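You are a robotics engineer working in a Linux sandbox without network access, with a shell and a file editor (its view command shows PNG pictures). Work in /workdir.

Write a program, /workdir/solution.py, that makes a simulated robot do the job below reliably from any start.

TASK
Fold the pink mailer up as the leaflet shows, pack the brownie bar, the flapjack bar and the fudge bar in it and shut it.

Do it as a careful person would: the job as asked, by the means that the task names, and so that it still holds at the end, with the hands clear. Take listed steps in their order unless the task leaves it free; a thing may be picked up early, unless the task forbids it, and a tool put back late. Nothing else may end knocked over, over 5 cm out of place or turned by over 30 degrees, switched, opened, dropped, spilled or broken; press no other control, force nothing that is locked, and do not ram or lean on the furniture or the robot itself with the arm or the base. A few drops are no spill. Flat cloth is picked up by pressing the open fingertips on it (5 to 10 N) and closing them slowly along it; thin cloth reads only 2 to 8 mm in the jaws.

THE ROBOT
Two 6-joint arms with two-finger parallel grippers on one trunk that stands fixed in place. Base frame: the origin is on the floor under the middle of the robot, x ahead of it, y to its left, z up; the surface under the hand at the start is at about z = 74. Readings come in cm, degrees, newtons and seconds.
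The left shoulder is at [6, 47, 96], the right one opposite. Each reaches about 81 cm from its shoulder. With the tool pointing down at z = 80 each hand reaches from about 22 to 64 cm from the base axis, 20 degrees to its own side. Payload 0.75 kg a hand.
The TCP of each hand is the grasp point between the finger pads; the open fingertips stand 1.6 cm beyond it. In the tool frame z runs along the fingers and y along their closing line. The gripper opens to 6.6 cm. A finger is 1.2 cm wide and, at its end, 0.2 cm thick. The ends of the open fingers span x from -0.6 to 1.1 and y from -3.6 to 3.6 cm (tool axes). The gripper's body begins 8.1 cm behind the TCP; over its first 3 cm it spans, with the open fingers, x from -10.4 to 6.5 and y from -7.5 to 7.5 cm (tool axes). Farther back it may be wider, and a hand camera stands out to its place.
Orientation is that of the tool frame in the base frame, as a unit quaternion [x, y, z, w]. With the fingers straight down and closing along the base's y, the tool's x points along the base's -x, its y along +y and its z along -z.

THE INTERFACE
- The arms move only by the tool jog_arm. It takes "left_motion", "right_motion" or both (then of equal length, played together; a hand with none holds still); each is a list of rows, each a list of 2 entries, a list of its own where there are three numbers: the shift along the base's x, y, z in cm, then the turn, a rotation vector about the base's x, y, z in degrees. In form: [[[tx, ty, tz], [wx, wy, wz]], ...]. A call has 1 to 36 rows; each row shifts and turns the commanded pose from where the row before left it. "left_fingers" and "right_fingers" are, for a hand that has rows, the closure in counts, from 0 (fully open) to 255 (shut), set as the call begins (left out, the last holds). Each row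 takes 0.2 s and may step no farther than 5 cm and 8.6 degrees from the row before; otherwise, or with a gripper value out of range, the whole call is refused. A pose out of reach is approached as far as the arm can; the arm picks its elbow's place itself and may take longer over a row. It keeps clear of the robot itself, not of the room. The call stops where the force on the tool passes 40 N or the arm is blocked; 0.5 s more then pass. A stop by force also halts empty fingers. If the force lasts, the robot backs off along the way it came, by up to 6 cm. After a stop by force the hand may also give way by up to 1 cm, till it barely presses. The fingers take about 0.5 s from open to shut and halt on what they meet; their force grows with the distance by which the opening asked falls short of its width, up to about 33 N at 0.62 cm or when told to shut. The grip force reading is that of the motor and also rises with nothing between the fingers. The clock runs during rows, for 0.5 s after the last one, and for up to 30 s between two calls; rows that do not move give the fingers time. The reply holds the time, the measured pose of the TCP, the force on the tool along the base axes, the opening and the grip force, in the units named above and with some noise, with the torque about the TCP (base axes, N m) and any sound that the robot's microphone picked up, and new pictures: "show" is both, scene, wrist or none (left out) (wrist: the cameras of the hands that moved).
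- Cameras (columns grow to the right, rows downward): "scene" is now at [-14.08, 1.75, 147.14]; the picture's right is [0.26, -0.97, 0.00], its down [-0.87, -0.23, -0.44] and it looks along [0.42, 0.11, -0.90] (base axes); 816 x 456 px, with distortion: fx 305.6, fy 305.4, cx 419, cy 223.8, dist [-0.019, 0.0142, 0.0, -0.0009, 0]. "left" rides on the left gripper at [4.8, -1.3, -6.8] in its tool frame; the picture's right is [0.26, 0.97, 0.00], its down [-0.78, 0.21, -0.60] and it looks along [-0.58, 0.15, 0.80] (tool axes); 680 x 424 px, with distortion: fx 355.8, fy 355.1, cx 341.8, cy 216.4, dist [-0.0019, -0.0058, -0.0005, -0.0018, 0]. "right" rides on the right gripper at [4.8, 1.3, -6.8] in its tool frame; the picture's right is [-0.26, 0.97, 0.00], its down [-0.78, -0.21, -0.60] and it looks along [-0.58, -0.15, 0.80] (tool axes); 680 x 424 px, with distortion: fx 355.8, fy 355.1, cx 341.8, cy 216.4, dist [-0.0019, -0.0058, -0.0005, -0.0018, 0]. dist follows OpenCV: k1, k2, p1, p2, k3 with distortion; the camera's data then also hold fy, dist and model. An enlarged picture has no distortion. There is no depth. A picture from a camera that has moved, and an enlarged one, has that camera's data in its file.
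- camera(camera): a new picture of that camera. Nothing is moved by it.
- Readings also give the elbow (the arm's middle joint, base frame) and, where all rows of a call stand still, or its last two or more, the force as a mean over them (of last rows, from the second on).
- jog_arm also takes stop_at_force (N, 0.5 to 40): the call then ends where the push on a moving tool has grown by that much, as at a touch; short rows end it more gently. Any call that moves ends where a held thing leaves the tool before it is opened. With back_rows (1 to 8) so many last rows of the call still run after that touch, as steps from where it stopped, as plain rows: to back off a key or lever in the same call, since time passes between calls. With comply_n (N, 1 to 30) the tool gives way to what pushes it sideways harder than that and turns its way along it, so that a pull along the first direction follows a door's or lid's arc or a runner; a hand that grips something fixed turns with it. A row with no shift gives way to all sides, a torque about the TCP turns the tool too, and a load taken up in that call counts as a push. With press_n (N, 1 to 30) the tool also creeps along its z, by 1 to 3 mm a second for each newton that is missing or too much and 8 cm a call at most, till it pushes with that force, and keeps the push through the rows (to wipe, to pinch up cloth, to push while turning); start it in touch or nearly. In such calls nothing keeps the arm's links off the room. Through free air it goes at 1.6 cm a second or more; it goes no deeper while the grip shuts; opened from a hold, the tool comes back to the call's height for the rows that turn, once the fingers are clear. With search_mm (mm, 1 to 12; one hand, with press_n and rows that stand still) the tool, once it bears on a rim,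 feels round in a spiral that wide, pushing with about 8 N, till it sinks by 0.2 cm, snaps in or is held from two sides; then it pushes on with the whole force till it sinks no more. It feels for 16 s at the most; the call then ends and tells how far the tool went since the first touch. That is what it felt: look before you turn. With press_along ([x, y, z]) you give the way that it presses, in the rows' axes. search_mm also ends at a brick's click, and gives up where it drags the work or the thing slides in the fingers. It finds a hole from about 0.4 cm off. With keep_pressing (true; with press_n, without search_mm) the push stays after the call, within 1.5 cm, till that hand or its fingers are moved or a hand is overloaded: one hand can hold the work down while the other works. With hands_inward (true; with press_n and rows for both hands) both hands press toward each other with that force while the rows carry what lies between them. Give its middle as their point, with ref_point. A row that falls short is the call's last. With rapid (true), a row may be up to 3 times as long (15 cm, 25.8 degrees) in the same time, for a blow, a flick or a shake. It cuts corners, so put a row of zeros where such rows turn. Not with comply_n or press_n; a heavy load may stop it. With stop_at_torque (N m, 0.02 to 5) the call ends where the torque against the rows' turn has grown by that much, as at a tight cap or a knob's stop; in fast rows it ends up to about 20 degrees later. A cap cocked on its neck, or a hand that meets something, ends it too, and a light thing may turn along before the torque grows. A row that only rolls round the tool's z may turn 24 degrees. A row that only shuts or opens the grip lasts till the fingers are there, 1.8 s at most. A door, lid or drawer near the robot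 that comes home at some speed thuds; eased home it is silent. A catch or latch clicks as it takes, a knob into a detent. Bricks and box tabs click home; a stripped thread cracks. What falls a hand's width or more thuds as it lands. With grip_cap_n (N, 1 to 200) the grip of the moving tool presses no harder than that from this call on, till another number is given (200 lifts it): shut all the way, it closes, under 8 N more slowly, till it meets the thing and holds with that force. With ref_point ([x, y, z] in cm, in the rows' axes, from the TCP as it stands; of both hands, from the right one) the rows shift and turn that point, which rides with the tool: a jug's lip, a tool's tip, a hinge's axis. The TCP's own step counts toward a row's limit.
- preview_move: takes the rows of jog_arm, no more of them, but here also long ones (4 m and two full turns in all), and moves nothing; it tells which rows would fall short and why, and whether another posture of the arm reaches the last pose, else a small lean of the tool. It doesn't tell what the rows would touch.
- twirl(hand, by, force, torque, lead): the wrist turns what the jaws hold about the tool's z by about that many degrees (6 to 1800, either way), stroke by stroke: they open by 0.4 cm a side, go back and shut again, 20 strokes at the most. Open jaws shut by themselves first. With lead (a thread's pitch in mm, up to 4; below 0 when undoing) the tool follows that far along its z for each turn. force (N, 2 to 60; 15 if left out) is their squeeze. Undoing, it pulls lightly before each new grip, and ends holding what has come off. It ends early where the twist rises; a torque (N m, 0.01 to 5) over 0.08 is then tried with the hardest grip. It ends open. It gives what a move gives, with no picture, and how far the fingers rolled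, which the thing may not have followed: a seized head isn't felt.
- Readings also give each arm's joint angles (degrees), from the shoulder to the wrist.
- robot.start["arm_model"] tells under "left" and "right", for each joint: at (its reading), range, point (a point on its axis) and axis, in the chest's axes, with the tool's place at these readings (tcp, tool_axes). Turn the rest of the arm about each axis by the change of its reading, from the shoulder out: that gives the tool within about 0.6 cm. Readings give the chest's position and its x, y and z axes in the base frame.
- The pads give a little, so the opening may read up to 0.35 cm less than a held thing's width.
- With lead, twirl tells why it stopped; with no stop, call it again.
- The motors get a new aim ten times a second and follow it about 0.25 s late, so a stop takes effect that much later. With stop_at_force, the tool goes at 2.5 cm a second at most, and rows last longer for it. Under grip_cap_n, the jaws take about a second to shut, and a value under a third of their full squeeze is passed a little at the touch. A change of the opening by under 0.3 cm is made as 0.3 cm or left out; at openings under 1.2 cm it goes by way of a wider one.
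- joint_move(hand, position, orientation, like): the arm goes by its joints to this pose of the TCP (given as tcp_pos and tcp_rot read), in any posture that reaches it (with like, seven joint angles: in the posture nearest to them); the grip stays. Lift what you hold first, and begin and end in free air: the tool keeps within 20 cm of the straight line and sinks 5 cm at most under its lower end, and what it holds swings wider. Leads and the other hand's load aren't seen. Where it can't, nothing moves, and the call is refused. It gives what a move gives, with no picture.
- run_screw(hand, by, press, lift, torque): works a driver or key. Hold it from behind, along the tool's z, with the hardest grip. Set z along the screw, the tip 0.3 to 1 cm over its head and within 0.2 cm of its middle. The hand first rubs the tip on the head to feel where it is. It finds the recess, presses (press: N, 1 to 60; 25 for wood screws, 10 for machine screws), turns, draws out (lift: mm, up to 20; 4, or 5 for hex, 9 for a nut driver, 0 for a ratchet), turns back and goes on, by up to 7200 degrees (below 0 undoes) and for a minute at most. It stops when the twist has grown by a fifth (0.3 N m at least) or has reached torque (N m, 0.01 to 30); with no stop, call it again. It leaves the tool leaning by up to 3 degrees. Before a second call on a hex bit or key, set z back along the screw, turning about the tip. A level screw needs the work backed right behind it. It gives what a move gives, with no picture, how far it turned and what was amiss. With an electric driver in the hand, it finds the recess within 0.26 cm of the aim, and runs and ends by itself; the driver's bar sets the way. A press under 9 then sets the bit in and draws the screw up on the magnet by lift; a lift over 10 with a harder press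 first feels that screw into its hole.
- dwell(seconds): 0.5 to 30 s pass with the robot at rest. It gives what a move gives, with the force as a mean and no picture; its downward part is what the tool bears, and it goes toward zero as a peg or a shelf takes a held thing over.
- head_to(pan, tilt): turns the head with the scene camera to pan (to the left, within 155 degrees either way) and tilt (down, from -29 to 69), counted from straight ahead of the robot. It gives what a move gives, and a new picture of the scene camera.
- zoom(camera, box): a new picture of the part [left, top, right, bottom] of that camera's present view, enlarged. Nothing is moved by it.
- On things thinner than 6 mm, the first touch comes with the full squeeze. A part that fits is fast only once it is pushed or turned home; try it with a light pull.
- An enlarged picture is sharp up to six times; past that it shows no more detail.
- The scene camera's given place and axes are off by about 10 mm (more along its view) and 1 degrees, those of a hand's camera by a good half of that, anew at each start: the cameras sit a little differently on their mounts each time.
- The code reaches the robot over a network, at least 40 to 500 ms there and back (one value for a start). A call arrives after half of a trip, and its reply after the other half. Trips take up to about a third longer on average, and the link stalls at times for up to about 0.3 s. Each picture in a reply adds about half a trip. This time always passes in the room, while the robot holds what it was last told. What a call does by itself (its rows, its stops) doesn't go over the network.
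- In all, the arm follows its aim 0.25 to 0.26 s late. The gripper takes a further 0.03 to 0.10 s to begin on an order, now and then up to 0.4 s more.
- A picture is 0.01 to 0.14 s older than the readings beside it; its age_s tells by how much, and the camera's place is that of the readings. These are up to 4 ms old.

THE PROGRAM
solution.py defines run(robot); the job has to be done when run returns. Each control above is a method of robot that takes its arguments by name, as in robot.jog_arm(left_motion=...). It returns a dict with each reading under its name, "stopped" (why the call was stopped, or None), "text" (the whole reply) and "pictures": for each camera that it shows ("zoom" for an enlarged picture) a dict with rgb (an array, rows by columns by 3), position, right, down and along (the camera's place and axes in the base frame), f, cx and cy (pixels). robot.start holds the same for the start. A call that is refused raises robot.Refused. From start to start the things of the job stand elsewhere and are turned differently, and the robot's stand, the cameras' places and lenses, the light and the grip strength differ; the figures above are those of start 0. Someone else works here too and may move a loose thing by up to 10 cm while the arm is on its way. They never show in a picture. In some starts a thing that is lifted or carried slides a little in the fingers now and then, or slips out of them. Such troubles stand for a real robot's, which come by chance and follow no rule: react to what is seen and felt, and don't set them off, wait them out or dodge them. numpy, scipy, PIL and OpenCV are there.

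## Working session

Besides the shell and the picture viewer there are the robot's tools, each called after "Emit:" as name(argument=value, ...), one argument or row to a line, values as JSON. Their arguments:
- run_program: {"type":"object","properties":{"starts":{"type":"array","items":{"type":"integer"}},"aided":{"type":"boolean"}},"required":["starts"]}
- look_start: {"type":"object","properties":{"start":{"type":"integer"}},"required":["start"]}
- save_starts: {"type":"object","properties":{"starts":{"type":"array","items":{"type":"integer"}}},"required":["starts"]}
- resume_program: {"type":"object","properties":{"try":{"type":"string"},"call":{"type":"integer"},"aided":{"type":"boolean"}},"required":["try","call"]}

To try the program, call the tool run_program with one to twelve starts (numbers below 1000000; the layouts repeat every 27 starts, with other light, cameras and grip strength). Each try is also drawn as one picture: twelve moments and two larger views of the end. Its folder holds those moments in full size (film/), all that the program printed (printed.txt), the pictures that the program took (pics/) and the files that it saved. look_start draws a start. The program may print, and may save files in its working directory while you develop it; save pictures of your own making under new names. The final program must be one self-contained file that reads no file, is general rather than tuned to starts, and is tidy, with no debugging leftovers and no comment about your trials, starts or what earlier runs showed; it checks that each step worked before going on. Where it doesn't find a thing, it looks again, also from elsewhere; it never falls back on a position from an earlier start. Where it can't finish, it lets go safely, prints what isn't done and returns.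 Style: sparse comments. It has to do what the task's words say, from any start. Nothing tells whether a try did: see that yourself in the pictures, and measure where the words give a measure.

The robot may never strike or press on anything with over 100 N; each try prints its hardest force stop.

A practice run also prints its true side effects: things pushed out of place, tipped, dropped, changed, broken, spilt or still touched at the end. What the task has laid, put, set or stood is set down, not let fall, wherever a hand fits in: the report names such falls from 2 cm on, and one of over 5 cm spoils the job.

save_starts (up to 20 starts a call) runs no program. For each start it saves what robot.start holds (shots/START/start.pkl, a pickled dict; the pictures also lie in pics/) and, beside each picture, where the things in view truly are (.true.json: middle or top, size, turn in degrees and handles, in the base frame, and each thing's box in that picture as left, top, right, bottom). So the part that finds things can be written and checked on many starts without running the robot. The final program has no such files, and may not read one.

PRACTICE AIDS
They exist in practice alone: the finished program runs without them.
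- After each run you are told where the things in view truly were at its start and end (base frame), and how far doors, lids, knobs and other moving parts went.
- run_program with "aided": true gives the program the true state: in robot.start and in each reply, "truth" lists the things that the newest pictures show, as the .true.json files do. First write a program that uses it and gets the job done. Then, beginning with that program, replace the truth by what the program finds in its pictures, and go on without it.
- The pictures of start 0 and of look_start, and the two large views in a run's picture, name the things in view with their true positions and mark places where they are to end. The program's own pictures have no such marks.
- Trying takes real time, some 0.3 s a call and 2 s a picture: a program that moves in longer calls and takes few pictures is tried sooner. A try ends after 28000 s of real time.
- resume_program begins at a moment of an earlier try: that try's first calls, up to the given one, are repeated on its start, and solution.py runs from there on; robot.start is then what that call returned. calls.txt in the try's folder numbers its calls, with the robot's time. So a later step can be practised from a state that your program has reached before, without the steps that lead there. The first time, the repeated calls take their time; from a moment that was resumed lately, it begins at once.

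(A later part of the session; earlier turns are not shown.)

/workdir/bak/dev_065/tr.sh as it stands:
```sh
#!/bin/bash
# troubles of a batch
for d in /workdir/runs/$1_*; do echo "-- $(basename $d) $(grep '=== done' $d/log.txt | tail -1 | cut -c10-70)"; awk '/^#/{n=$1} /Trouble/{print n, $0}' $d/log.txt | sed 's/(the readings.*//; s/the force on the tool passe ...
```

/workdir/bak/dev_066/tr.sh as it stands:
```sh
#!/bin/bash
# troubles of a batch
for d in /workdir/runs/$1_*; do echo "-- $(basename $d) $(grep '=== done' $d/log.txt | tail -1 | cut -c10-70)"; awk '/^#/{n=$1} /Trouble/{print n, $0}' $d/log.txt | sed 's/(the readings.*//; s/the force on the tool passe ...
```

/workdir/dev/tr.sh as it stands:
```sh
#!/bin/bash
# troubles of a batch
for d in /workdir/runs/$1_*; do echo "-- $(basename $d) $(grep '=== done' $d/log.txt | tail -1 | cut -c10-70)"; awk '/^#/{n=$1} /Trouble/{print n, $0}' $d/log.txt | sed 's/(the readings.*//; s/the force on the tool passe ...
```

Emit:
run_program(
  starts=[20,21,23,25,7,11,26,1,3,4],
  aided=true,
)

```text
start 20: the program ran to its end; ended at 1184 s after 516 calls; force stops 0; side effects: none; picture: runs/066_start20/film.png
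truly, at the start (base frame, cm): pink mailer middle [30.0, -2.4, 74.1], turned -118.0 degrees; brownie bar middle [31.0, 36.0, 74.9], turned -20.0 degrees; pink mailer inside top [30.4, -2.6, 74.2], turned -118.0 degrees; flapjack bar middle [59.7, -36.7, 74.8], turned -135.0 degrees; fudge bar middle [45.4, -31.5, 74.8], turned -164.0 degrees; pink mailer right lid wing middle [41.1, -21.1, 74.1], turned to 0.0 degrees (shut 90.0, open 0.0); pink mailer tuck flap middle [54.1, -15.4, 74.1], turned to -0.0 degrees (shut 90.0, open 0.0); pink mailer right back ear middle [32.3, -17.4, 74.1], turned to 0.0 degrees (shut 90.0, open 0.0); pink mailer lid middle [46.3, -11.2, 74.1], turned to -0.0 degrees (shut 90.0, open 0.0); pink mailer left outer wall middle [36.1, 8.9, 74.1], turned to 0.0 degrees (shut 90.0, open 0.0); pink mailer left wall top middle [37.8, 11.9, 74.1], turned to 0.0 degrees (shut 90.0, open 0.0); pink mailer left front ear middle [27.7, 12.6, 74.1], turned to -0.0 degrees (shut 90.0, open 0.0); pink mailer left inner wall middle [39.4, 14.8, 74.1], turned to 0.0 degrees (shut 90.0, open 0.0); pink mailer left back ear middle [43.8, 3.9, 74.1], turned to 0.0 degrees (shut 90.0, open 0.0); pink mailer back wall middle [38.2, -6.8, 74.1], turned to -0.0 degrees (shut 90.0, open 0.0); pink mailer front wall middle [21.9, 2.0, 74.1], turned to 0.0 degrees (shut 90.0, open 0.0)
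truly, at the end (base frame, cm): pink mailer middle [40.4, 1.0, 74.1], turned -87.0 degrees; pink mailer left wall top middle [39.9, 10.4, 80.5], turned to 87.9 degrees (shut 90.0, open 0.0); pink mailer left front ear middle [36.5, 10.2, 77.2], turned to 89.6 degrees (shut 90.0, open 0.0); pink mailer left outer wall middle [39.9, 10.6, 77.3], turned to 89.6 degrees (shut 90.0, open 0.0); pink mailer left inner wall middle [39.9, 10.2, 77.4], turned to 92.3 degrees (shut 90.0, open 0.0); pink mailer left lid wing middle [39.9, 9.4, 77.9], turned to 97.9 degrees (shut 90.0, open 0.0); pink mailer lid middle [40.5, 1.0, 80.3], turned to 91.5 degrees (shut 90.0, open 0.0); pink mailer right wall top middle [41.0, -8.3, 80.5], turned to 88.1 degrees (shut 90.0, open 0.0); pink mailer front wall middle [34.3, 0.7, 77.3], turned to 89.4 degrees (shut 90.0, open 0.0); pink mailer tuck flap middle [34.5, 0.7, 77.2], turned to 88.1 degrees (shut 90.0, open 0.0)
truly, parts that move: pink mailer right lid wing turns from 90 (shut) to 0 (open) degrees: 0 at the start, 0 to 172 on the way, 97.1 at the end; pink mailer tuck flap turns from 90 (shut) to 0 (open) degrees: -0 at the start, -1 to 126.7 on the way, 88.1 at the end; pink mailer right back ear turns from 90 (shut) to 0 (open) degrees: 0 at the start, -21.3 to 172 on the way, 89.6 at the end; pink mailer lid turns from 90 (shut) to 0 (open) degrees: -0 at the start, -4.6 to 91.5 on the way, 91.5 at the end; pink mailer left outer wall turns from 90 (shut) to 0 (open) degrees: 0 at the start, -1.2 to 90.4 on the way, 89.6 at the end; pink mailer left wall top turns from 90 (shut) to 0 (open) degrees: 0 at the start, -0.5 to 102.7 on the way, 87.9 at the end; pink mailer left front ear turns from 90 (shut) to 0 (open) degrees: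 -0 at the start, -35.9 to 172 on the way, 89.6 at the end; pink mailer left inner wall turns from 90 (shut) to 0 (open) degrees: 0 at the start, 0 to 106.8 on the way, 92.3 at the end
ALL DONE

start 21: the program ran to its end; ended at 1236 s after 548 calls; force stops 0; side effects: none; picture: runs/066_start21/film.png
truly, at the start (base frame, cm): pink mailer middle [32.4, 3.3, 74.1], turned -61.0 degrees; brownie bar middle [44.3, 33.4, 74.9], turned 172.0 degrees; pink mailer inside top [32.8, 3.5, 74.2], turned -61.0 degrees; flapjack bar middle [26.4, -38.1, 74.8], turned 157.0 degrees; fudge bar middle [50.9, -30.5, 74.8], turned -180.0 degrees; pink mailer back wall middle [40.5, 7.9, 74.1], turned to -0.0 degrees (shut 90.0, open 0.0); pink mailer left back ear middle [34.5, 18.3, 74.1], turned to 0.0 degrees (shut 90.0, open 0.0); pink mailer left outer wall middle [26.1, 14.5, 74.1], turned to 0.0 degrees (shut 90.0, open 0.0); pink mailer left wall top middle [24.4, 17.5, 74.1], turned to 0.0 degrees (shut 90.0, open 0.0); pink mailer lid middle [48.5, 12.4, 74.1], turned to -0.0 degrees (shut 90.0, open 0.0); pink mailer front wall middle [24.3, -1.2, 74.1], turned to 0.0 degrees (shut 90.0, open 0.0); pink mailer left lid wing middle [43.2, 22.2, 74.1], turned to 0.0 degrees (shut 90.0, open 0.0); pink mailer left inner wall middle [22.8, 20.4, 74.1], turned to 0.0 degrees (shut 90.0, open 0.0); pink mailer right back ear middle [46.3, -2.7, 74.1], turned to 0.0 degrees (shut 90.0, open 0.0); pink mailer right outer wall middle [38.7, -7.8, 74.1], turned to 0.0 degrees (shut 90.0, open 0.0); pink mailer right lid wing middle [54.1, 2.7, 74.1], turned to 0.0 degrees (shut 90.0, open 0.0)
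truly, at the end (base frame, cm): pink mailer middle [41.8, 0.9, 74.1], turned -88.0 degrees; pink mailer left wall top middle [41.5, 10.3, 80.5], turned to 88.3 degrees (shut 90.0, open 0.0); pink mailer left front ear middle [38.1, 10.2, 77.2], turned to 89.6 degrees (shut 90.0, open 0.0); pink mailer left outer wall middle [41.5, 10.5, 77.3], turned to 89.6 degrees (shut 90.0, open 0.0); pink mailer left inner wall middle [41.5, 10.0, 77.4], turned to 91.9 degrees (shut 90.0, open 0.0); pink mailer left lid wing middle [41.5, 9.4, 77.9], turned to 96.8 degrees (shut 90.0, open 0.0); pink mailer lid middle [41.8, 0.9, 80.3], turned to 91.5 degrees (shut 90.0, open 0.0); pink mailer right wall top middle [42.1, -8.5, 80.5], turned to 87.5 degrees (shut 90.0, open 0.0); pink mailer front wall middle [35.7, 0.7, 77.3], turned to 89.4 degrees (shut 90.0, open 0.0); pink mailer tuck flap middle [35.9, 0.7, 77.2], turned to 88.1 degrees (shut 90.0, open 0.0)
truly, parts that move: pink mailer back wall turns from 90 (shut) to 0 (open) degrees: -0 at the start, -0 to 145.9 on the way, 90.5 at the end; pink mailer left back ear turns from 90 (shut) to 0 (open) degrees: 0 at the start, -28.4 to 172 on the way, 89.5 at the end; pink mailer left outer wall turns from 90 (shut) to 0 (open) degrees: 0 at the start, -1.1 to 90.4 on the way, 89.6 at the end; pink mailer left wall top turns from 90 (shut) to 0 (open) degrees: 0 at the start, -0.4 to 103 on the way, 88.3 at the end; pink mailer lid turns from 90 (shut) to 0 (open) degrees: -0 at the start, -1.8 to 91.5 on the way, 91.5 at the end; pink mailer front wall turns from 90 (shut) to 0 (open) degrees: 0 at the start, 0 to 153.7 on the way, 89.4 at the end; pink mailer left lid wing turns from 90 (shut) to 0 (open) degrees: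 0 at the start, -11.5 to 172 on the way, 96.8 at the end; pink mailer left inner wall turns from 90 (shut) to 0 (open) degrees: 0 at the start, 0 to 105.3 on the way, 91.9 at the end
ALL DONE

start 23: the program ran to its end; ended at 1388 s after 561 calls; force stops 1, the hardest at 40 N; side effects: none; picture: runs/066_start23/film.png
truly, at the start (base frame, cm): pink mailer middle [28.8, 3.7, 74.1], turned -71.0 degrees; brownie bar middle [48.0, 34.9, 74.9], turned 63.0 degrees; pink mailer inside top [29.2, 3.8, 74.2], turned -71.0 degrees; flapjack bar middle [36.5, -31.2, 74.8], turned -165.0 degrees; fudge bar middle [59.4, -33.4, 74.8], turned 93.0 degrees; pink mailer back wall middle [37.6, 6.6, 74.1], turned to -0.0 degrees (shut 90.0, open 0.0); pink mailer left back ear middle [33.6, 18.0, 74.1], turned to 0.0 degrees (shut 90.0, open 0.0); pink mailer right inner wall middle [35.1, -14.9, 74.1], turned to 0.0 degrees (shut 90.0, open 0.0); pink mailer lid middle [46.3, 9.6, 74.1], turned to -0.0 degrees (shut 90.0, open 0.0); pink mailer left outer wall middle [24.7, 15.8, 74.1], turned to 0.0 degrees (shut 90.0, open 0.0); pink mailer right wall top middle [34.0, -11.7, 74.1], turned to 0.0 degrees (shut 90.0, open 0.0); pink mailer left lid wing middle [42.9, 20.2, 74.1], turned to 0.0 degrees (shut 90.0, open 0.0); pink mailer left wall top middle [23.6, 19.0, 74.1], turned to 0.0 degrees (shut 90.0, open 0.0); pink mailer right outer wall middle [32.9, -8.5, 74.1], turned to 0.0 degrees (shut 90.0, open 0.0); pink mailer right back ear middle [41.3, -4.8, 74.1], turned to 0.0 degrees (shut 90.0, open 0.0); pink mailer front wall middle [20.0, 0.7, 74.1], turned to 0.0 degrees (shut 90.0, open 0.0)
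truly, at the end (base frame, cm): pink mailer middle [41.2, 0.3, 74.1], turned -88.0 degrees; pink mailer left wall top middle [40.9, 9.7, 80.5], turned to 88.3 degrees (shut 90.0, open 0.0); pink mailer left front ear middle [37.5, 9.6, 77.2], turned to 89.5 degrees (shut 90.0, open 0.0); pink mailer left outer wall middle [40.9, 9.9, 77.3], turned to 89.6 degrees (shut 90.0, open 0.0); pink mailer left inner wall middle [40.9, 9.5, 77.4], turned to 91.8 degrees (shut 90.0, open 0.0); pink mailer left lid wing middle [40.9, 8.7, 77.9], turned to 98.6 degrees (shut 90.0, open 0.0); pink mailer right wall top middle [41.4, -9.0, 80.5], turned to 87.8 degrees (shut 90.0, open 0.0)
truly, parts that move: pink mailer back wall turns from 90 (shut) to 0 (open) degrees: -0 at the start, -0 to 146.4 on the way, 90.8 at the end; pink mailer left back ear turns from 90 (shut) to 0 (open) degrees: 0 at the start, -28.6 to 172 on the way, 89.5 at the end; pink mailer right inner wall turns from 90 (shut) to 0 (open) degrees: 0 at the start, 0 to 105.2 on the way, 92.4 at the end; pink mailer lid turns from 90 (shut) to 0 (open) degrees: -0 at the start, -1.7 to 91.2 on the way, 91.2 at the end; pink mailer left outer wall turns from 90 (shut) to 0 (open) degrees: 0 at the start, -1.2 to 90.5 on the way, 89.6 at the end; pink mailer right wall top turns from 90 (shut) to 0 (open) degrees: 0 at the start, -0.3 to 103.1 on the way, 87.8 at the end; pink mailer left lid wing turns from 90 (shut) to 0 (open) degrees: 0 at the start, -13.6 to 172 on the way, 98.6 at the end; pink mailer left wall top turns from 90 (shut) to 0 (open) degrees: 0 at the start, -0.4 to 103.2 on the way, 88.3 at the end
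FAILED the lid is not shut

start 25: the program ran to its end; ended at 1309 s after 537 calls; force stops 2, the hardest at 40 N; side effects: none; picture: runs/066_start25/film.png
truly, at the start (base frame, cm): pink mailer middle [27.3, -6.3, 74.1], turned -100.0 degrees; brownie bar middle [37.2, 28.0, 74.9], turned -38.0 degrees; pink mailer inside top [27.7, -6.4, 74.2], turned -100.0 degrees; flapjack bar middle [34.8, -40.2, 74.8], turned -144.0 degrees; fudge bar middle [51.7, -24.6, 74.8], turned -144.0 degrees; pink mailer left back ear middle [38.5, 3.9, 74.1], turned to 0.0 degrees (shut 90.0, open 0.0); pink mailer left outer wall middle [29.6, 6.3, 74.1], turned to 0.0 degrees (shut 90.0, open 0.0); pink mailer left wall top middle [30.3, 9.7, 74.1], turned to 0.0 degrees (shut 90.0, open 0.0); pink mailer left inner wall middle [30.9, 13.0, 74.1], turned to 0.0 degrees (shut 90.0, open 0.0); pink mailer back wall middle [36.5, -8.0, 74.1], turned to -0.0 degrees (shut 90.0, open 0.0); pink mailer left lid wing middle [47.7, 1.3, 74.1], turned to 0.0 degrees (shut 90.0, open 0.0); pink mailer left front ear middle [20.5, 7.2, 74.1], turned to -0.0 degrees (shut 90.0, open 0.0); pink mailer lid middle [45.5, -9.6, 74.1], turned to -0.0 degrees (shut 90.0, open 0.0); pink mailer right back ear middle [34.1, -19.8, 74.1], turned to 0.0 degrees (shut 90.0, open 0.0); pink mailer front wall middle [18.2, -4.6, 74.1], turned to 0.0 degrees (shut 90.0, open 0.0); pink mailer right lid wing middle [43.7, -20.7, 74.1], turned to 0.0 degrees (shut 90.0, open 0.0)
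truly, at the end (base frame, cm): pink mailer middle [40.7, 1.2, 74.1], turned -88.0 degrees; pink mailer left wall top middle [40.3, 10.6, 80.5], turned to 87.1 degrees (shut 90.0, open 0.0); pink mailer left front ear middle [36.9, 10.4, 77.2], turned to 89.6 degrees (shut 90.0, open 0.0); pink mailer left outer wall middle [40.3, 10.8, 77.3], turned to 89.6 degrees (shut 90.0, open 0.0); pink mailer left inner wall middle [40.3, 10.3, 77.4], turned to 93.0 degrees (shut 90.0, open 0.0); pink mailer left lid wing middle [40.4, 9.6, 77.9], turned to 97.8 degrees (shut 90.0, open 0.0); pink mailer right wall top middle [41.1, -8.2, 80.5], turned to 88.5 degrees (shut 90.0, open 0.0); pink mailer lid middle [40.8, 1.2, 80.3], turned to 91.5 degrees (shut 90.0, open 0.0)
truly, parts that move: pink mailer left back ear turns from 90 (shut) to 0 (open) degrees: 0 at the start, -28.1 to 172 on the way, 89.5 at the end; pink mailer left outer wall turns from 90 (shut) to 0 (open) degrees: 0 at the start, -1.3 to 90.4 on the way, 89.6 at the end; pink mailer left wall top turns from 90 (shut) to 0 (open) degrees: 0 at the start, -0.6 to 101.5 on the way, 87.1 at the end; pink mailer left inner wall turns from 90 (shut) to 0 (open) degrees: 0 at the start, 0 to 107.7 on the way, 93 at the end; pink mailer back wall turns from 90 (shut) to 0 (open) degrees: -0 at the start, -0 to 146.7 on the way, 90.5 at the end; pink mailer left lid wing turns from 90 (shut) to 0 (open) degrees: 0 at the start, -13.2 to 172 on the way, 97.8 at the end; pink mailer left front ear turns from 90 (shut) to 0 (open) degrees: -0 at the start, -28.6 to 172 on the way, 89.6 at the end; pink mailer lid turns from 90 (shut) to 0 (open) degrees: -0 at the start, -1.8 to 91.5 on the way, 91.5 at the end
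FAILED the lid is not shut

start 7: the program ran to its end; ended at 1298 s after 595 calls; force stops 0; side effects: none; picture: runs/066_start7/film.png
truly, at the start (base frame, cm): pink mailer middle [33.8, 2.4, 74.1], turned -94.0 degrees; brownie bar middle [50.7, 26.0, 74.9], turned 96.0 degrees; pink mailer inside top [34.2, 2.3, 74.2], turned -94.0 degrees; flapjack bar middle [54.9, -37.2, 74.8], turned 18.0 degrees; fudge bar middle [46.4, -27.8, 74.8], turned 9.0 degrees; pink mailer right inner wall middle [32.4, -17.2, 74.1], turned to 0.0 degrees (shut 90.0, open 0.0); pink mailer right wall top middle [32.7, -13.8, 74.1], turned to 0.0 degrees (shut 90.0, open 0.0); pink mailer right outer wall middle [32.9, -10.4, 74.1], turned to 0.0 degrees (shut 90.0, open 0.0); pink mailer left outer wall middle [34.7, 15.1, 74.1], turned to 0.0 degrees (shut 90.0, open 0.0); pink mailer right back ear middle [42.1, -10.3, 74.1], turned to 0.0 degrees (shut 90.0, open 0.0); pink mailer left wall top middle [34.9, 18.6, 74.1], turned to 0.0 degrees (shut 90.0, open 0.0); pink mailer left front ear middle [25.5, 15.0, 74.1], turned to -0.0 degrees (shut 90.0, open 0.0); pink mailer left back ear middle [43.8, 13.8, 74.1], turned to 0.0 degrees (shut 90.0, open 0.0); pink mailer front wall middle [24.6, 3.0, 74.1], turned to 0.0 degrees (shut 90.0, open 0.0); pink mailer left inner wall middle [35.2, 21.9, 74.1], turned to 0.0 degrees (shut 90.0, open 0.0); pink mailer back wall middle [43.1, 1.7, 74.1], turned to -0.0 degrees (shut 90.0, open 0.0)
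truly, at the end (base frame, cm): pink mailer middle [39.9, 1.2, 74.1], turned -86.0 degrees; pink mailer left wall top middle [39.3, 10.5, 80.5], turned to 87.7 degrees (shut 90.0, open 0.0); pink mailer left front ear middle [35.9, 10.3, 77.2], turned to 89.6 degrees (shut 90.0, open 0.0); pink mailer left outer wall middle [39.3, 10.7, 77.3], turned to 89.6 degrees (shut 90.0, open 0.0); pink mailer left inner wall middle [39.3, 10.3, 77.4], turned to 92.5 degrees (shut 90.0, open 0.0); pink mailer left lid wing middle [39.4, 9.6, 77.9], turned to 96.9 degrees (shut 90.0, open 0.0); pink mailer lid middle [40.0, 1.2, 80.3], turned to 91.5 degrees (shut 90.0, open 0.0); pink mailer right wall top middle [40.5, -8.2, 80.5], turned to 87.4 degrees (shut 90.0, open 0.0); pink mailer front wall middle [33.8, 0.8, 77.3], turned to 89.4 degrees (shut 90.0, open 0.0); pink mailer tuck flap middle [34.0, 0.8, 77.2], turned to 88.1 degrees (shut 90.0, open 0.0)
truly, parts that move: pink mailer right inner wall turns from 90 (shut) to 0 (open) degrees: 0 at the start, 0 to 106.9 on the way, 92.8 at the end; pink mailer right wall top turns from 90 (shut) to 0 (open) degrees: 0 at the start, -0.3 to 103.1 on the way, 87.4 at the end; pink mailer right outer wall turns from 90 (shut) to 0 (open) degrees: 0 at the start, -0.2 to 90.6 on the way, 89.6 at the end; pink mailer left outer wall turns from 90 (shut) to 0 (open) degrees: 0 at the start, -1.6 to 90.8 on the way, 89.6 at the end; pink mailer right back ear turns from 90 (shut) to 0 (open) degrees: 0 at the start, -1.3 to 172 on the way, 89.5 at the end; pink mailer left wall top turns from 90 (shut) to 0 (open) degrees: 0 at the start, -0.4 to 98.7 on the way, 87.7 at the end; pink mailer left front ear turns from 90 (shut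) to 0 (open) degrees: -0 at the start, -32.2 to 172 on the way, 89.6 at the end; pink mailer left back ear turns from 90 (shut) to 0 (open) degrees: 0 at the start, -30.3 to 172 on the way, 89.5 at the end
ALL DONE

start 11: the program ran to its end; ended at 1221 s after 569 calls; force stops 0; side effects: none; picture: runs/066_start11/film.png
truly, at the start (base frame, cm): pink mailer middle [36.3, -4.7, 74.1], turned -111.0 degrees; brownie bar middle [36.4, 24.6, 74.9], turned -60.0 degrees; pink mailer inside top [36.7, -4.8, 74.2], turned -111.0 degrees; flapjack bar middle [29.1, -39.4, 74.8], turned -120.0 degrees; fudge bar middle [48.6, -40.4, 74.8], turned 114.0 degrees; pink mailer left outer wall middle [40.9, 7.3, 74.1], turned to 0.0 degrees (shut 90.0, open 0.0); pink mailer left front ear middle [32.1, 9.9, 74.1], turned to -0.0 degrees (shut 90.0, open 0.0); pink mailer left wall top middle [42.2, 10.5, 74.1], turned to 0.0 degrees (shut 90.0, open 0.0); pink mailer front wall middle [27.6, -1.3, 74.1], turned to 0.0 degrees (shut 90.0, open 0.0); pink mailer left inner wall middle [43.4, 13.6, 74.1], turned to 0.0 degrees (shut 90.0, open 0.0); pink mailer left back ear middle [49.2, 3.3, 74.1], turned to 0.0 degrees (shut 90.0, open 0.0); pink mailer back wall middle [45.0, -8.0, 74.1], turned to -0.0 degrees (shut 90.0, open 0.0); pink mailer right front ear middle [23.4, -12.6, 74.1], turned to -0.0 degrees (shut 90.0, open 0.0); pink mailer right outer wall middle [31.6, -16.6, 74.1], turned to 0.0 degrees (shut 90.0, open 0.0); pink mailer left lid wing middle [57.7, -1.0, 74.1], turned to 0.0 degrees (shut 90.0, open 0.0); pink mailer lid middle [53.5, -11.4, 74.1], turned to -0.0 degrees (shut 90.0, open 0.0)
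truly, at the end (base frame, cm): pink mailer middle [42.0, 0.4, 74.1], turned -90.0 degrees; pink mailer left wall top middle [41.9, 9.8, 80.5], turned to 87.5 degrees (shut 90.0, open 0.0); pink mailer left front ear middle [38.5, 9.7, 77.2], turned to 89.6 degrees (shut 90.0, open 0.0); pink mailer left outer wall middle [41.9, 10.0, 77.3], turned to 89.6 degrees (shut 90.0, open 0.0); pink mailer left inner wall middle [41.9, 9.5, 77.4], turned to 92.6 degrees (shut 90.0, open 0.0); pink mailer left lid wing middle [41.9, 8.9, 77.9], turned to 96.5 degrees (shut 90.0, open 0.0); pink mailer right wall top middle [42.0, -9.0, 80.5], turned to 88.1 degrees (shut 90.0, open 0.0); pink mailer lid middle [42.0, 0.4, 80.3], turned to 91.5 degrees (shut 90.0, open 0.0); pink mailer front wall middle [35.8, 0.4, 77.3], turned to 89.4 degrees (shut 90.0, open 0.0); pink mailer tuck flap middle [36.1, 0.4, 77.2], turned to 88.1 degrees (shut 90.0, open 0.0)
truly, parts that move: pink mailer left outer wall turns from 90 (shut) to 0 (open) degrees: 0 at the start, -0.7 to 90.4 on the way, 89.6 at the end; pink mailer left front ear turns from 90 (shut) to 0 (open) degrees: -0 at the start, -27.5 to 172 on the way, 89.6 at the end; pink mailer left wall top turns from 90 (shut) to 0 (open) degrees: 0 at the start, -0.5 to 102.3 on the way, 87.5 at the end; pink mailer front wall turns from 90 (shut) to 0 (open) degrees: 0 at the start, 0 to 152.6 on the way, 89.4 at the end; pink mailer left inner wall turns from 90 (shut) to 0 (open) degrees: 0 at the start, 0 to 106.5 on the way, 92.6 at the end; pink mailer left back ear turns from 90 (shut) to 0 (open) degrees: 0 at the start, -31.1 to 172 on the way, 89.5 at the end; pink mailer back wall turns from 90 (shut) to 0 (open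) degrees: -0 at the start, -0 to 146.6 on the way, 90.5 at the end; pink mailer right front ear turns from 90 (shut) to 0 (open) degrees: -0 at the start, -27.5 to 172 on the way, 89.6 at the end
FAILED the lid is not shut

start 26: the program ran to its end; ended at 1407 s after 604 calls; force stops 0; side effects: none; picture: runs/066_start26/film.png
truly, at the start (base frame, cm): pink mailer middle [31.5, -3.0, 74.1], turned -87.0 degrees; brownie bar middle [32.6, 32.6, 74.9], turned 144.0 degrees; pink mailer inside top [31.9, -2.9, 74.2], turned -87.0 degrees; flapjack bar middle [30.5, -34.2, 74.8], turned 31.0 degrees; fudge bar middle [51.3, -31.8, 74.8], turned 109.0 degrees; pink mailer left outer wall middle [30.9, 9.8, 74.1], turned to 0.0 degrees (shut 90.0, open 0.0); pink mailer left back ear middle [40.1, 9.5, 74.1], turned to 0.0 degrees (shut 90.0, open 0.0); pink mailer left wall top middle [30.7, 13.2, 74.1], turned to 0.0 degrees (shut 90.0, open 0.0); pink mailer left inner wall middle [30.6, 16.6, 74.1], turned to 0.0 degrees (shut 90.0, open 0.0); pink mailer back wall middle [40.8, -2.5, 74.1], turned to -0.0 degrees (shut 90.0, open 0.0); pink mailer left front ear middle [21.8, 8.6, 74.1], turned to -0.0 degrees (shut 90.0, open 0.0); pink mailer left lid wing middle [49.6, 9.1, 74.1], turned to 0.0 degrees (shut 90.0, open 0.0); pink mailer right inner wall middle [32.5, -22.6, 74.1], turned to 0.0 degrees (shut 90.0, open 0.0); pink mailer right wall top middle [32.3, -19.2, 74.1], turned to 0.0 degrees (shut 90.0, open 0.0); pink mailer front wall middle [22.3, -3.4, 74.1], turned to 0.0 degrees (shut 90.0, open 0.0); pink mailer right outer wall middle [32.2, -15.7, 74.1], turned to 0.0 degrees (shut 90.0, open 0.0)
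truly, at the end (base frame, cm): pink mailer middle [41.4, 0.8, 74.1], turned -87.0 degrees; pink mailer left wall top middle [40.8, 10.2, 80.5], turned to 87.2 degrees (shut 90.0, open 0.0); pink mailer left front ear middle [37.4, 10.0, 77.2], turned to 89.6 degrees (shut 90.0, open 0.0); pink mailer left outer wall middle [40.8, 10.4, 77.3], turned to 89.6 degrees (shut 90.0, open 0.0); pink mailer left inner wall middle [40.8, 9.9, 77.4], turned to 93.0 degrees (shut 90.0, open 0.0); pink mailer left lid wing middle [40.8, 9.2, 77.9], turned to 98.3 degrees (shut 90.0, open 0.0); pink mailer lid middle [41.4, 0.8, 80.3], turned to 91.5 degrees (shut 90.0, open 0.0); pink mailer front wall middle [35.2, 0.5, 77.3], turned to 89.4 degrees (shut 90.0, open 0.0); pink mailer tuck flap middle [35.5, 0.5, 77.2], turned to 88.1 degrees (shut 90.0, open 0.0); pink mailer right wall top middle [41.9, -8.5, 80.5], turned to 87.6 degrees (shut 90.0, open 0.0)
truly, parts that move: pink mailer left outer wall turns from 90 (shut) to 0 (open) degrees: 0 at the start, -1.6 to 90.6 on the way, 89.6 at the end; pink mailer left back ear turns from 90 (shut) to 0 (open) degrees: 0 at the start, -29 to 172 on the way, 89.5 at the end; pink mailer left wall top turns from 90 (shut) to 0 (open) degrees: 0 at the start, -0.3 to 100.9 on the way, 87.2 at the end; pink mailer left inner wall turns from 90 (shut) to 0 (open) degrees: 0 at the start, 0 to 107 on the way, 93 at the end; pink mailer back wall turns from 90 (shut) to 0 (open) degrees: -0 at the start, -0 to 146.2 on the way, 90.5 at the end; pink mailer left front ear turns from 90 (shut) to 0 (open) degrees: -0 at the start, -35.6 to 172 on the way, 89.6 at the end; pink mailer left lid wing turns from 90 (shut) to 0 (open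) degrees: 0 at the start, -12.2 to 172 on the way, 98.3 at the end; pink mailer right inner wall turns from 90 (shut) to 0 (open) degrees: 0 at the start, 0 to 105.9 on the way, 92.6 at the end
ALL DONE

start 1: the program ran to its end; ended at 853 s after 406 calls; force stops 1, the hardest at 40 N; side effects: none; picture: runs/066_start1/film.png
truly, at the start (base frame, cm): pink mailer middle [34.3, -11.7, 74.1], turned -112.0 degrees; brownie bar middle [39.5, 32.1, 74.9], turned 153.0 degrees; pink mailer inside top [34.7, -11.8, 74.2], turned -112.0 degrees; flapjack bar middle [47.2, -37.2, 75.0], turned -130.0 degrees; fudge bar middle [58.1, -20.1, 75.0], turned -29.0 degrees; pink mailer left front ear middle [30.4, 2.9, 74.1], turned to -0.0 degrees (shut 90.0, open 0.0); pink mailer left wall top middle [40.4, 3.3, 74.1], turned to 0.0 degrees (shut 90.0, open 0.0); pink mailer left inner wall middle [41.7, 6.5, 74.1], turned to 0.0 degrees (shut 90.0, open 0.0); pink mailer left outer wall middle [39.1, 0.2, 74.1], turned to 0.0 degrees (shut 90.0, open 0.0); pink mailer right lid wing middle [47.3, -29.1, 74.1], turned to -0.0 degrees (shut 90.0, open 0.0); pink mailer right back ear middle [38.2, -26.3, 74.1], turned to 0.0 degrees (shut 90.0, open 0.0); pink mailer left back ear middle [47.3, -4.0, 74.1], turned to 0.0 degrees (shut 90.0, open 0.0); pink mailer front wall middle [25.7, -8.2, 74.1], turned to 0.0 degrees (shut 90.0, open 0.0); pink mailer right outer wall middle [29.4, -23.5, 74.1], turned to 0.0 degrees (shut 90.0, open 0.0); pink mailer right wall top middle [28.1, -26.7, 74.1], turned to 0.0 degrees (shut 90.0, open 0.0); pink mailer lid middle [51.4, -18.7, 74.1], turned to -0.0 degrees (shut 90.0, open 0.0)
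truly, at the end (base frame, cm): pink mailer middle [40.7, -0.2, 74.1], turned -95.0 degrees; brownie bar middle [40.9, 43.1, 74.9], turned -40.0 degrees; pink mailer inside top [41.1, -0.3, 74.2], turned -95.0 degrees; flapjack bar middle [41.5, -43.2, 74.8], turned -140.0 degrees; fudge bar middle [30.9, -47.2, 74.8], turned -140.0 degrees; pink mailer left lid wing middle [48.1, 10.3, 86.6], turned to -1.9 degrees (shut 90.0, open 0.0); pink mailer left wall top middle [41.6, 9.1, 80.5], turned to 87.3 degrees (shut 90.0, open 0.0); pink mailer right lid wing middle [45.9, -12.0, 86.6], turned to 0.0 degrees (shut 90.0, open 0.0); pink mailer tuck flap middle [47.1, -0.8, 95.4], turned to 0.1 degrees (shut 90.0, open 0.0); pink mailer left front ear middle [38.2, 9.4, 77.2], turned to 89.5 degrees (shut 90.0, open 0.0); pink mailer left outer wall middle [41.6, 9.3, 77.3], turned to 89.6 degrees (shut 90.0, open 0.0); pink mailer left inner wall middle [41.6, 8.8, 77.4], turned to 92.0 degrees (shut 90.0, open 0.0); pink mailer left back ear middle [45.0, 8.8, 77.2], turned to 89.5 degrees (shut 90.0, open 0.0); pink mailer right wall top middle [39.9, -9.6, 80.5], turned to 88.7 degrees (shut 90.0, open 0.0); pink mailer lid middle [47.0, -0.8, 86.5], turned to 0.4 degrees (shut 90.0, open 0.0)
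truly, parts that move: pink mailer left front ear turns from 90 (shut) to 0 (open) degrees: -0 at the start, -27.5 to 172 on the way, 89.5 at the end; pink mailer left wall top turns from 90 (shut) to 0 (open) degrees: 0 at the start, -0.3 to 101.5 on the way, 87.3 at the end; pink mailer left inner wall turns from 90 (shut) to 0 (open) degrees: 0 at the start, -0.1 to 106.6 on the way, 92 at the end; pink mailer left outer wall turns from 90 (shut) to 0 (open) degrees: 0 at the start, -1.1 to 90.5 on the way, 89.6 at the end; pink mailer right lid wing turns from 90 (shut) to 0 (open) degrees: -0 at the start, -0 to -0 on the way, 0 at the end; pink mailer right back ear turns from 90 (shut) to 0 (open) degrees: 0 at the start, -7.9 to 172 on the way, 89.5 at the end; pink mailer left back ear turns from 90 (shut) to 0 (open) degrees: 0 at the start, -28.5 to 172 on the way, 89.5 at the end; pink mailer front wall turns from 90 (shut) to 0 (open) degrees: 0 at the start, 0 to 152.8 on the way, 89.6 at the end
FAILED the brownie bar is not packed

start 3: the program ran to its end; ended at 1253 s after 521 calls; force stops 0; side effects: none; picture: runs/066_start3/film.png
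truly, at the start (base frame, cm): pink mailer middle [36.8, 16.3, 74.1], turned -56.0 degrees; brownie bar middle [31.9, 46.1, 74.9], turned 117.0 degrees; pink mailer inside top [37.1, 16.5, 74.2], turned -56.0 degrees; flapjack bar middle [50.1, -15.9, 74.8], turned 162.0 degrees; fudge bar middle [43.4, -27.1, 74.8], turned -95.0 degrees; pink mailer back wall middle [44.5, 21.5, 74.1], turned to -0.0 degrees (shut 90.0, open 0.0); pink mailer left back ear middle [37.6, 31.4, 74.1], turned to 0.0 degrees (shut 90.0, open 0.0); pink mailer lid middle [52.1, 26.7, 74.1], turned to -0.0 degrees (shut 90.0, open 0.0); pink mailer left lid wing middle [46.0, 36.0, 74.1], turned to 0.0 degrees (shut 90.0, open 0.0); pink mailer left outer wall middle [29.6, 26.9, 74.1], turned to 0.0 degrees (shut 90.0, open 0.0); pink mailer left wall top middle [27.7, 29.8, 74.1], turned to 0.0 degrees (shut 90.0, open 0.0); pink mailer right back ear middle [51.1, 11.4, 74.1], turned to 0.0 degrees (shut 90.0, open 0.0); pink mailer tuck flap middle [59.4, 31.6, 74.1], turned to -0.0 degrees (shut 90.0, open 0.0); pink mailer right lid wing middle [58.5, 17.5, 74.1], turned to 0.0 degrees (shut 90.0, open 0.0); pink mailer left inner wall middle [25.8, 32.6, 74.1], turned to 0.0 degrees (shut 90.0, open 0.0); pink mailer right outer wall middle [43.9, 5.7, 74.1], turned to 0.0 degrees (shut 90.0, open 0.0)
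truly, at the end (base frame, cm): pink mailer middle [41.3, 0.7, 74.1], turned -88.0 degrees; pink mailer left wall top middle [41.0, 10.1, 80.5], turned to 88.3 degrees (shut 90.0, open 0.0); pink mailer left front ear middle [37.6, 10.0, 77.2], turned to 89.6 degrees (shut 90.0, open 0.0); pink mailer left outer wall middle [41.0, 10.3, 77.3], turned to 89.6 degrees (shut 90.0, open 0.0); pink mailer left inner wall middle [41.0, 9.8, 77.4], turned to 91.8 degrees (shut 90.0, open 0.0); pink mailer left lid wing middle [41.0, 9.2, 77.9], turned to 97.2 degrees (shut 90.0, open 0.0); pink mailer right wall top middle [41.6, -8.7, 80.5], turned to 87.8 degrees (shut 90.0, open 0.0); pink mailer lid middle [41.3, 0.7, 80.3], turned to 91.5 degrees (shut 90.0, open 0.0)
truly, parts that move: pink mailer back wall turns from 90 (shut) to 0 (open) degrees: -0 at the start, -0 to 146.4 on the way, 90.5 at the end; pink mailer left back ear turns from 90 (shut) to 0 (open) degrees: 0 at the start, -26 to 172 on the way, 89.5 at the end; pink mailer lid turns from 90 (shut) to 0 (open) degrees: -0 at the start, -1.5 to 91.5 on the way, 91.5 at the end; pink mailer left lid wing turns from 90 (shut) to 0 (open) degrees: 0 at the start, 0 to 172 on the way, 97.2 at the end; pink mailer left outer wall turns from 90 (shut) to 0 (open) degrees: 0 at the start, -1 to 90.4 on the way, 89.6 at the end; pink mailer left wall top turns from 90 (shut) to 0 (open) degrees: 0 at the start, -0.6 to 102.1 on the way, 88.3 at the end; pink mailer right back ear turns from 90 (shut) to 0 (open) degrees: 0 at the start, -19.3 to 172 on the way, 89.6 at the end; pink mailer tuck flap turns from 90 (shut) to 0 (open) degrees: -0 at the start, -0 to 125.2 on the way, 88.1 at the end
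FAILED the lid is not shut

start 4: the program ran to its end; ended at 914 s after 432 calls; force stops 2, the hardest at 40 N; side effects: none; picture: runs/066_start4/film.png
truly, at the start (base frame, cm): pink mailer middle [25.2, 0.2, 74.1], turned -95.0 degrees; brownie bar middle [33.1, 34.6, 74.9], turned 55.0 degrees; pink mailer inside top [25.6, 0.2, 74.2], turned -95.0 degrees; flapjack bar middle [35.8, -26.6, 74.8], turned 179.0 degrees; fudge bar middle [47.6, -18.9, 75.0], turned 137.0 degrees; pink mailer right back ear middle [33.2, -12.6, 74.1], turned to 0.0 degrees (shut 90.0, open 0.0); pink mailer right lid wing middle [42.7, -12.6, 74.1], turned to -0.0 degrees (shut 90.0, open 0.0); pink mailer right inner wall middle [23.4, -19.3, 74.1], turned to 0.0 degrees (shut 90.0, open 0.0); pink mailer right wall top middle [23.7, -15.9, 74.1], turned to 0.0 degrees (shut 90.0, open 0.0); pink mailer right outer wall middle [24.0, -12.5, 74.1], turned to 0.0 degrees (shut 90.0, open 0.0); pink mailer back wall middle [34.4, -0.6, 74.1], turned to -0.0 degrees (shut 90.0, open 0.0); pink mailer lid middle [43.6, -1.5, 74.1], turned to -0.0 degrees (shut 90.0, open 0.0); pink mailer left outer wall middle [26.4, 13.0, 74.1], turned to -0.0 degrees (shut 90.0, open 0.0); pink mailer left wall top middle [26.7, 16.4, 74.1], turned to 0.0 degrees (shut 90.0, open 0.0); pink mailer tuck flap middle [52.4, -2.3, 74.1], turned to 0.0 degrees (shut 90.0, open 0.0); pink mailer left back ear middle [35.4, 11.4, 74.1], turned to 0.0 degrees (shut 90.0, open 0.0)
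truly, at the end (base frame, cm): pink mailer middle [41.3, 0.2, 74.1], turned -94.0 degrees; brownie bar middle [41.3, 43.7, 74.9], turned 140.0 degrees; pink mailer inside top [41.7, 0.1, 74.2], turned -94.0 degrees; flapjack bar middle [41.8, -43.2, 74.8], turned 40.0 degrees; fudge bar middle [30.9, -47.3, 74.8], turned 41.0 degrees; pink mailer left lid wing middle [48.3, 10.9, 86.6], turned to -2.2 degrees (shut 90.0, open 0.0); pink mailer right lid wing middle [46.7, -11.4, 86.6], turned to 0.0 degrees (shut 90.0, open 0.0); pink mailer left wall top middle [41.9, 9.5, 80.5], turned to 87.2 degrees (shut 90.0, open 0.0); pink mailer tuck flap middle [47.5, -0.3, 95.4], turned to 0.1 degrees (shut 90.0, open 0.0); pink mailer left outer wall middle [41.9, 9.7, 77.3], turned to 89.6 degrees (shut 90.0, open 0.0); pink mailer left front ear middle [38.6, 9.7, 77.1], turned to 89.6 degrees (shut 90.0, open 0.0); pink mailer left inner wall middle [41.9, 9.2, 77.4], turned to 92.1 degrees (shut 90.0, open 0.0); pink mailer left back ear middle [45.3, 9.3, 77.2], turned to 89.5 degrees (shut 90.0, open 0.0); pink mailer right wall top middle [40.6, -9.2, 80.5], turned to 87.6 degrees (shut 90.0, open 0.0)
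truly, parts that move: pink mailer right back ear turns from 90 (shut) to 0 (open) degrees: 0 at the start, -19.6 to 172 on the way, 89.6 at the end; pink mailer right lid wing turns from 90 (shut) to 0 (open) degrees: -0 at the start, -0 to -0 on the way, 0 at the end; pink mailer right inner wall turns from 90 (shut) to 0 (open) degrees: 0 at the start, 0 to 107.1 on the way, 92.8 at the end; pink mailer right wall top turns from 90 (shut) to 0 (open) degrees: 0 at the start, -0.1 to 103.1 on the way, 87.6 at the end; pink mailer right outer wall turns from 90 (shut) to 0 (open) degrees: 0 at the start, -0.1 to 90.4 on the way, 89.6 at the end; pink mailer back wall turns from 90 (shut) to 0 (open) degrees: -0 at the start, -0 to 146.5 on the way, 89.3 at the end; pink mailer lid turns from 90 (shut) to 0 (open) degrees: -0 at the start, -1.5 to 1.9 on the way, 0.5 at the end; pink mailer left outer wall turns from 90 (shut) to 0 (open) degrees: -0 at the start, -1.3 to 90.4 on the way, 89.6 at the end
FAILED the brownie bar is not packed
```

```bash
cd /workdir; dev/tr.sh 066; for s in 20 21 23 25 7 11 26 3; do echo "== $s"; awk '/checkpoint k/,0' runs/066_start$s/log.txt | grep -E "survey" | cut -c1-140; done
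```

```text
-- 066_start1 the right side wall sim 837 real 160 cpu 3
      1 #334 Trouble: stopped in row 2 (left hand):  at 40 N 
      6 #395 Trouble: a bar lies out of reach
      1 #406 Trouble FINAL the brownie bar is not packed
-- 066_start11 packing the flapjack bar sim 960 real 41 cpu 2
      1 #565 Trouble FINAL the lid is not shut
-- 066_start20 shutting the lid sim 1181 real 389 cpu 10
-- 066_start21 shutting the lid sim 1234 real 341 cpu 8
      1 #37 Trouble: the brownie bar has moved
-- 066_start23 packing the flapjack bar sim 1085 real 41 cpu 2
      1 #304 Trouble: stopped in row 2 (left hand):  at 40 N 
      1 #402 Trouble: the fudge bar has moved
      1 #557 Trouble FINAL the lid is not shut
-- 066_start25 packing the flapjack bar sim 1009 real 43 cpu 2
      1 #269 Trouble: stopped in row 2 (left hand):  at 40 N 
      1 #356 Trouble: stopped in row 2 (right hand):  at 40 N 
      1 #365 Trouble: a bar lies out of reach
      1 #533 Trouble FINAL the lid is not shut
-- 066_start26 shutting the lid sim 1404 real 366 cpu 8
-- 066_start3 packing the flapjack bar sim 958 real 43 cpu 2
      1 #517 Trouble FINAL the lid is not shut
-- 066_start4 the right side wall sim 897 real 225 cpu 5
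      1 #303 Trouble: stopped in row 2 (left hand):  at 40 N 
      1 #385 Trouble: stopped in row 1 (right hand):  at 40 N 
      6 #421 Trouble: a bar lies out of reach
      1 #432 Trouble FINAL the brownie bar is not packed
-- 066_start7 shutting the lid sim 1296 real 328 cpu 8
      1 #37 Trouble: the fudge bar has moved
== 20
   survey [41.31  0.87  0.91] off [ 0.51  0.07 -0.09] (225, 1) B:92
   survey [40.96  1.01  3.21] off [0.56 0.01 0.21] (198, 0) B:90 Lid:88 T:123
   survey [40.96  1.26  3.21] off [0.56 0.26 0.21] (228, 23) Lid:82 T:91
   survey [40.96  1.04  3.21] off [0.56 0.04 0.21] (194, 0) B:90 Lid:88 T:123
   survey [41.01  1.24  3.21] off [0.61 0.24 0.21] (221, 24) Lid:82 T:90
   survey [40.96  1.05  3.22] off [0.56 0.05 0.22] (195, 0) B:90 Lid:88 T:123
   survey [40.96  1.25  3.22] off [0.56 0.25 0.22] (229, 24) Lid:83 T:90
== 21
   survey [41.45  1.04  0.92] off [-0.25  0.14 -0.08] (162, 1) B:90
   survey [41.26  1.06  1.86] off [-0.44  0.16 -0.14] (152, 0) B:90 Lid:93 T:85
   survey [41.36  1.21 -0.34] off [-0.34  0.31 -2.34] (110, 77) Lid:80 T:89
   survey [41.38  1.02  1.91] off [-0.42  0.12 -0.09] (180, 3) B:90 Lid:57 T:48
   survey [41.53  1.22  2.51] off [-0.27  0.32  0.51] (181, 18) Lid:83 T:85
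== 23
   survey [41.28  1.01  1.18] off [-0.02  0.81  1.18] (220, 2) B:90
   survey [41.11  1.08  2.55] off [-0.09  0.78  0.55] (220, 2) B:90 Lid:55 T:68
   survey [41.11  1.28  3.15] off [-0.09  0.98  1.15] (198, 30) Lid:81 T:90
   survey [41.12  1.06  2.5 ] off [-0.08  0.76  0.5 ] (218, 4) B:90 Lid:55 T:68
   survey [41.12  1.31  2.7 ] off [-0.08  1.01  0.7 ] (223, 23) Lid:82 T:90
   survey [41.13  1.09  2.48] off [-0.07  0.79  0.48] (216, 2) B:90 Lid:55 T:67
   survey [41.13  1.24  3.08] off [-0.07  0.94  1.08] (203, 27) Lid:81 T:90
== 25
   survey [40.86  0.78  0.21] off [-0.14 -0.32 -0.79] (226, 11) B:91
   survey [40.58  0.88  2.21] off [-0.12 -0.32  0.21] (223, 7) B:91 Lid:54 T:63
   survey [40.68  0.98  2.21] off [-0.02 -0.22  0.21] (210, 34) Lid:80 T:90
   survey [40.6   0.87  2.19] off [-0.1  -0.33  0.19] (222, 7) B:91 Lid:54 T:63
   survey [40.7   1.02  2.39] off [ 0.   -0.18  0.39] (222, 25) Lid:80 T:90
   survey [40.62  0.86  2.19] off [-0.08 -0.34  0.19] (220, 9) B:91 Lid:54 T:64
   survey [40.67  1.01  2.19] off [-0.03 -0.19  0.19] (207, 24) Lid:80 T:90
== 7
   survey [41.12  0.84  0.71] off [ 0.72 -0.06 -0.29] (219, 1) B:92
   survey [40.6   1.05  3.43] off [ 0.7  -0.15 -0.57] (225, 7) B:90 Lid:48 T:58
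   survey [40.7   1.3   3.43] off [ 0.8   0.1  -0.57] (181, 48) Lid:78 T:90
   survey [40.62  1.05  3.36] off [ 0.72 -0.15 -0.64] (216, 9) B:91 Lid:54 T:69
   survey [40.87  1.2   4.56] off [ 0.97 -0.    0.56] (184, 18) Lid:88 T:78
== 11
   survey [41.38  0.75  1.05] off [-0.42  0.65  1.05] (231, 1) B:91
   survey [41.51  1.01  1.2 ] off [-0.49  0.61  1.2 ] (218, 3) B:91 Lid:54 T:65
   survey [41.71  1.31  1.2 ] off [-0.29  0.91  1.2 ] (203, 35) Lid:80 T:89
   survey [41.53  1.01  1.15] off [-0.47  0.61  1.15] (221, 4) B:91 Lid:54 T:67
   survey [41.68  1.21  1.55] off [-0.32  0.81  1.55] (201, 43) Lid:79 T:90
   survey [41.53  1.    1.09] off [-0.47  0.6   1.09] (221, 3) B:91 Lid:54 T:65
   survey [41.63  1.25  1.09] off [-0.37  0.85  1.09] (186, 35) Lid:79 T:90
== 26
   survey [41.2   0.72  0.68] off [-0.6   0.12 -0.32] (239, 7) B:92
   survey [40.77  0.87  3.18] off [-0.63  0.07  0.18] (204, 0) B:90 Lid:92 T:123
   survey [40.97  0.97  3.18] off [-0.43  0.17  0.18] (191, 41) Lid:78 T:90
   survey [40.77  0.87  3.18] off [-0.63  0.07  0.18] (204, 0) B:90 Lid:92 T:123
   survey [41.12  1.07  4.18] off [-0.28  0.27  1.18] (193, 19) Lid:92 T:72
== 3
   survey [41.37  0.7   0.69] off [-0.13  0.1  -0.31] (211, 8) B:90
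   survey [41.19  0.81  1.98] off [-0.11  0.11 -0.02] (186, 0) B:91 Lid:90 T:123
   survey [41.19  1.06  2.38] off [-0.11  0.36  0.38] (218, 27) Lid:82 T:90
   survey [41.21  0.8   2.  ] off [-0.09  0.1   0.  ] (185, 0) B:91 Lid:90 T:123
   survey [41.26  1.15  2.2 ] off [-0.04  0.45  0.2 ] (229, 30) Lid:82 T:90
   survey [41.22  0.83  1.98] off [-0.08  0.13 -0.02] (184, 1) B:91 Lid:90 T:123
   survey [41.17  1.13  2.18] off [-0.13  0.43  0.18] (229, 22) Lid:82 T:90
```

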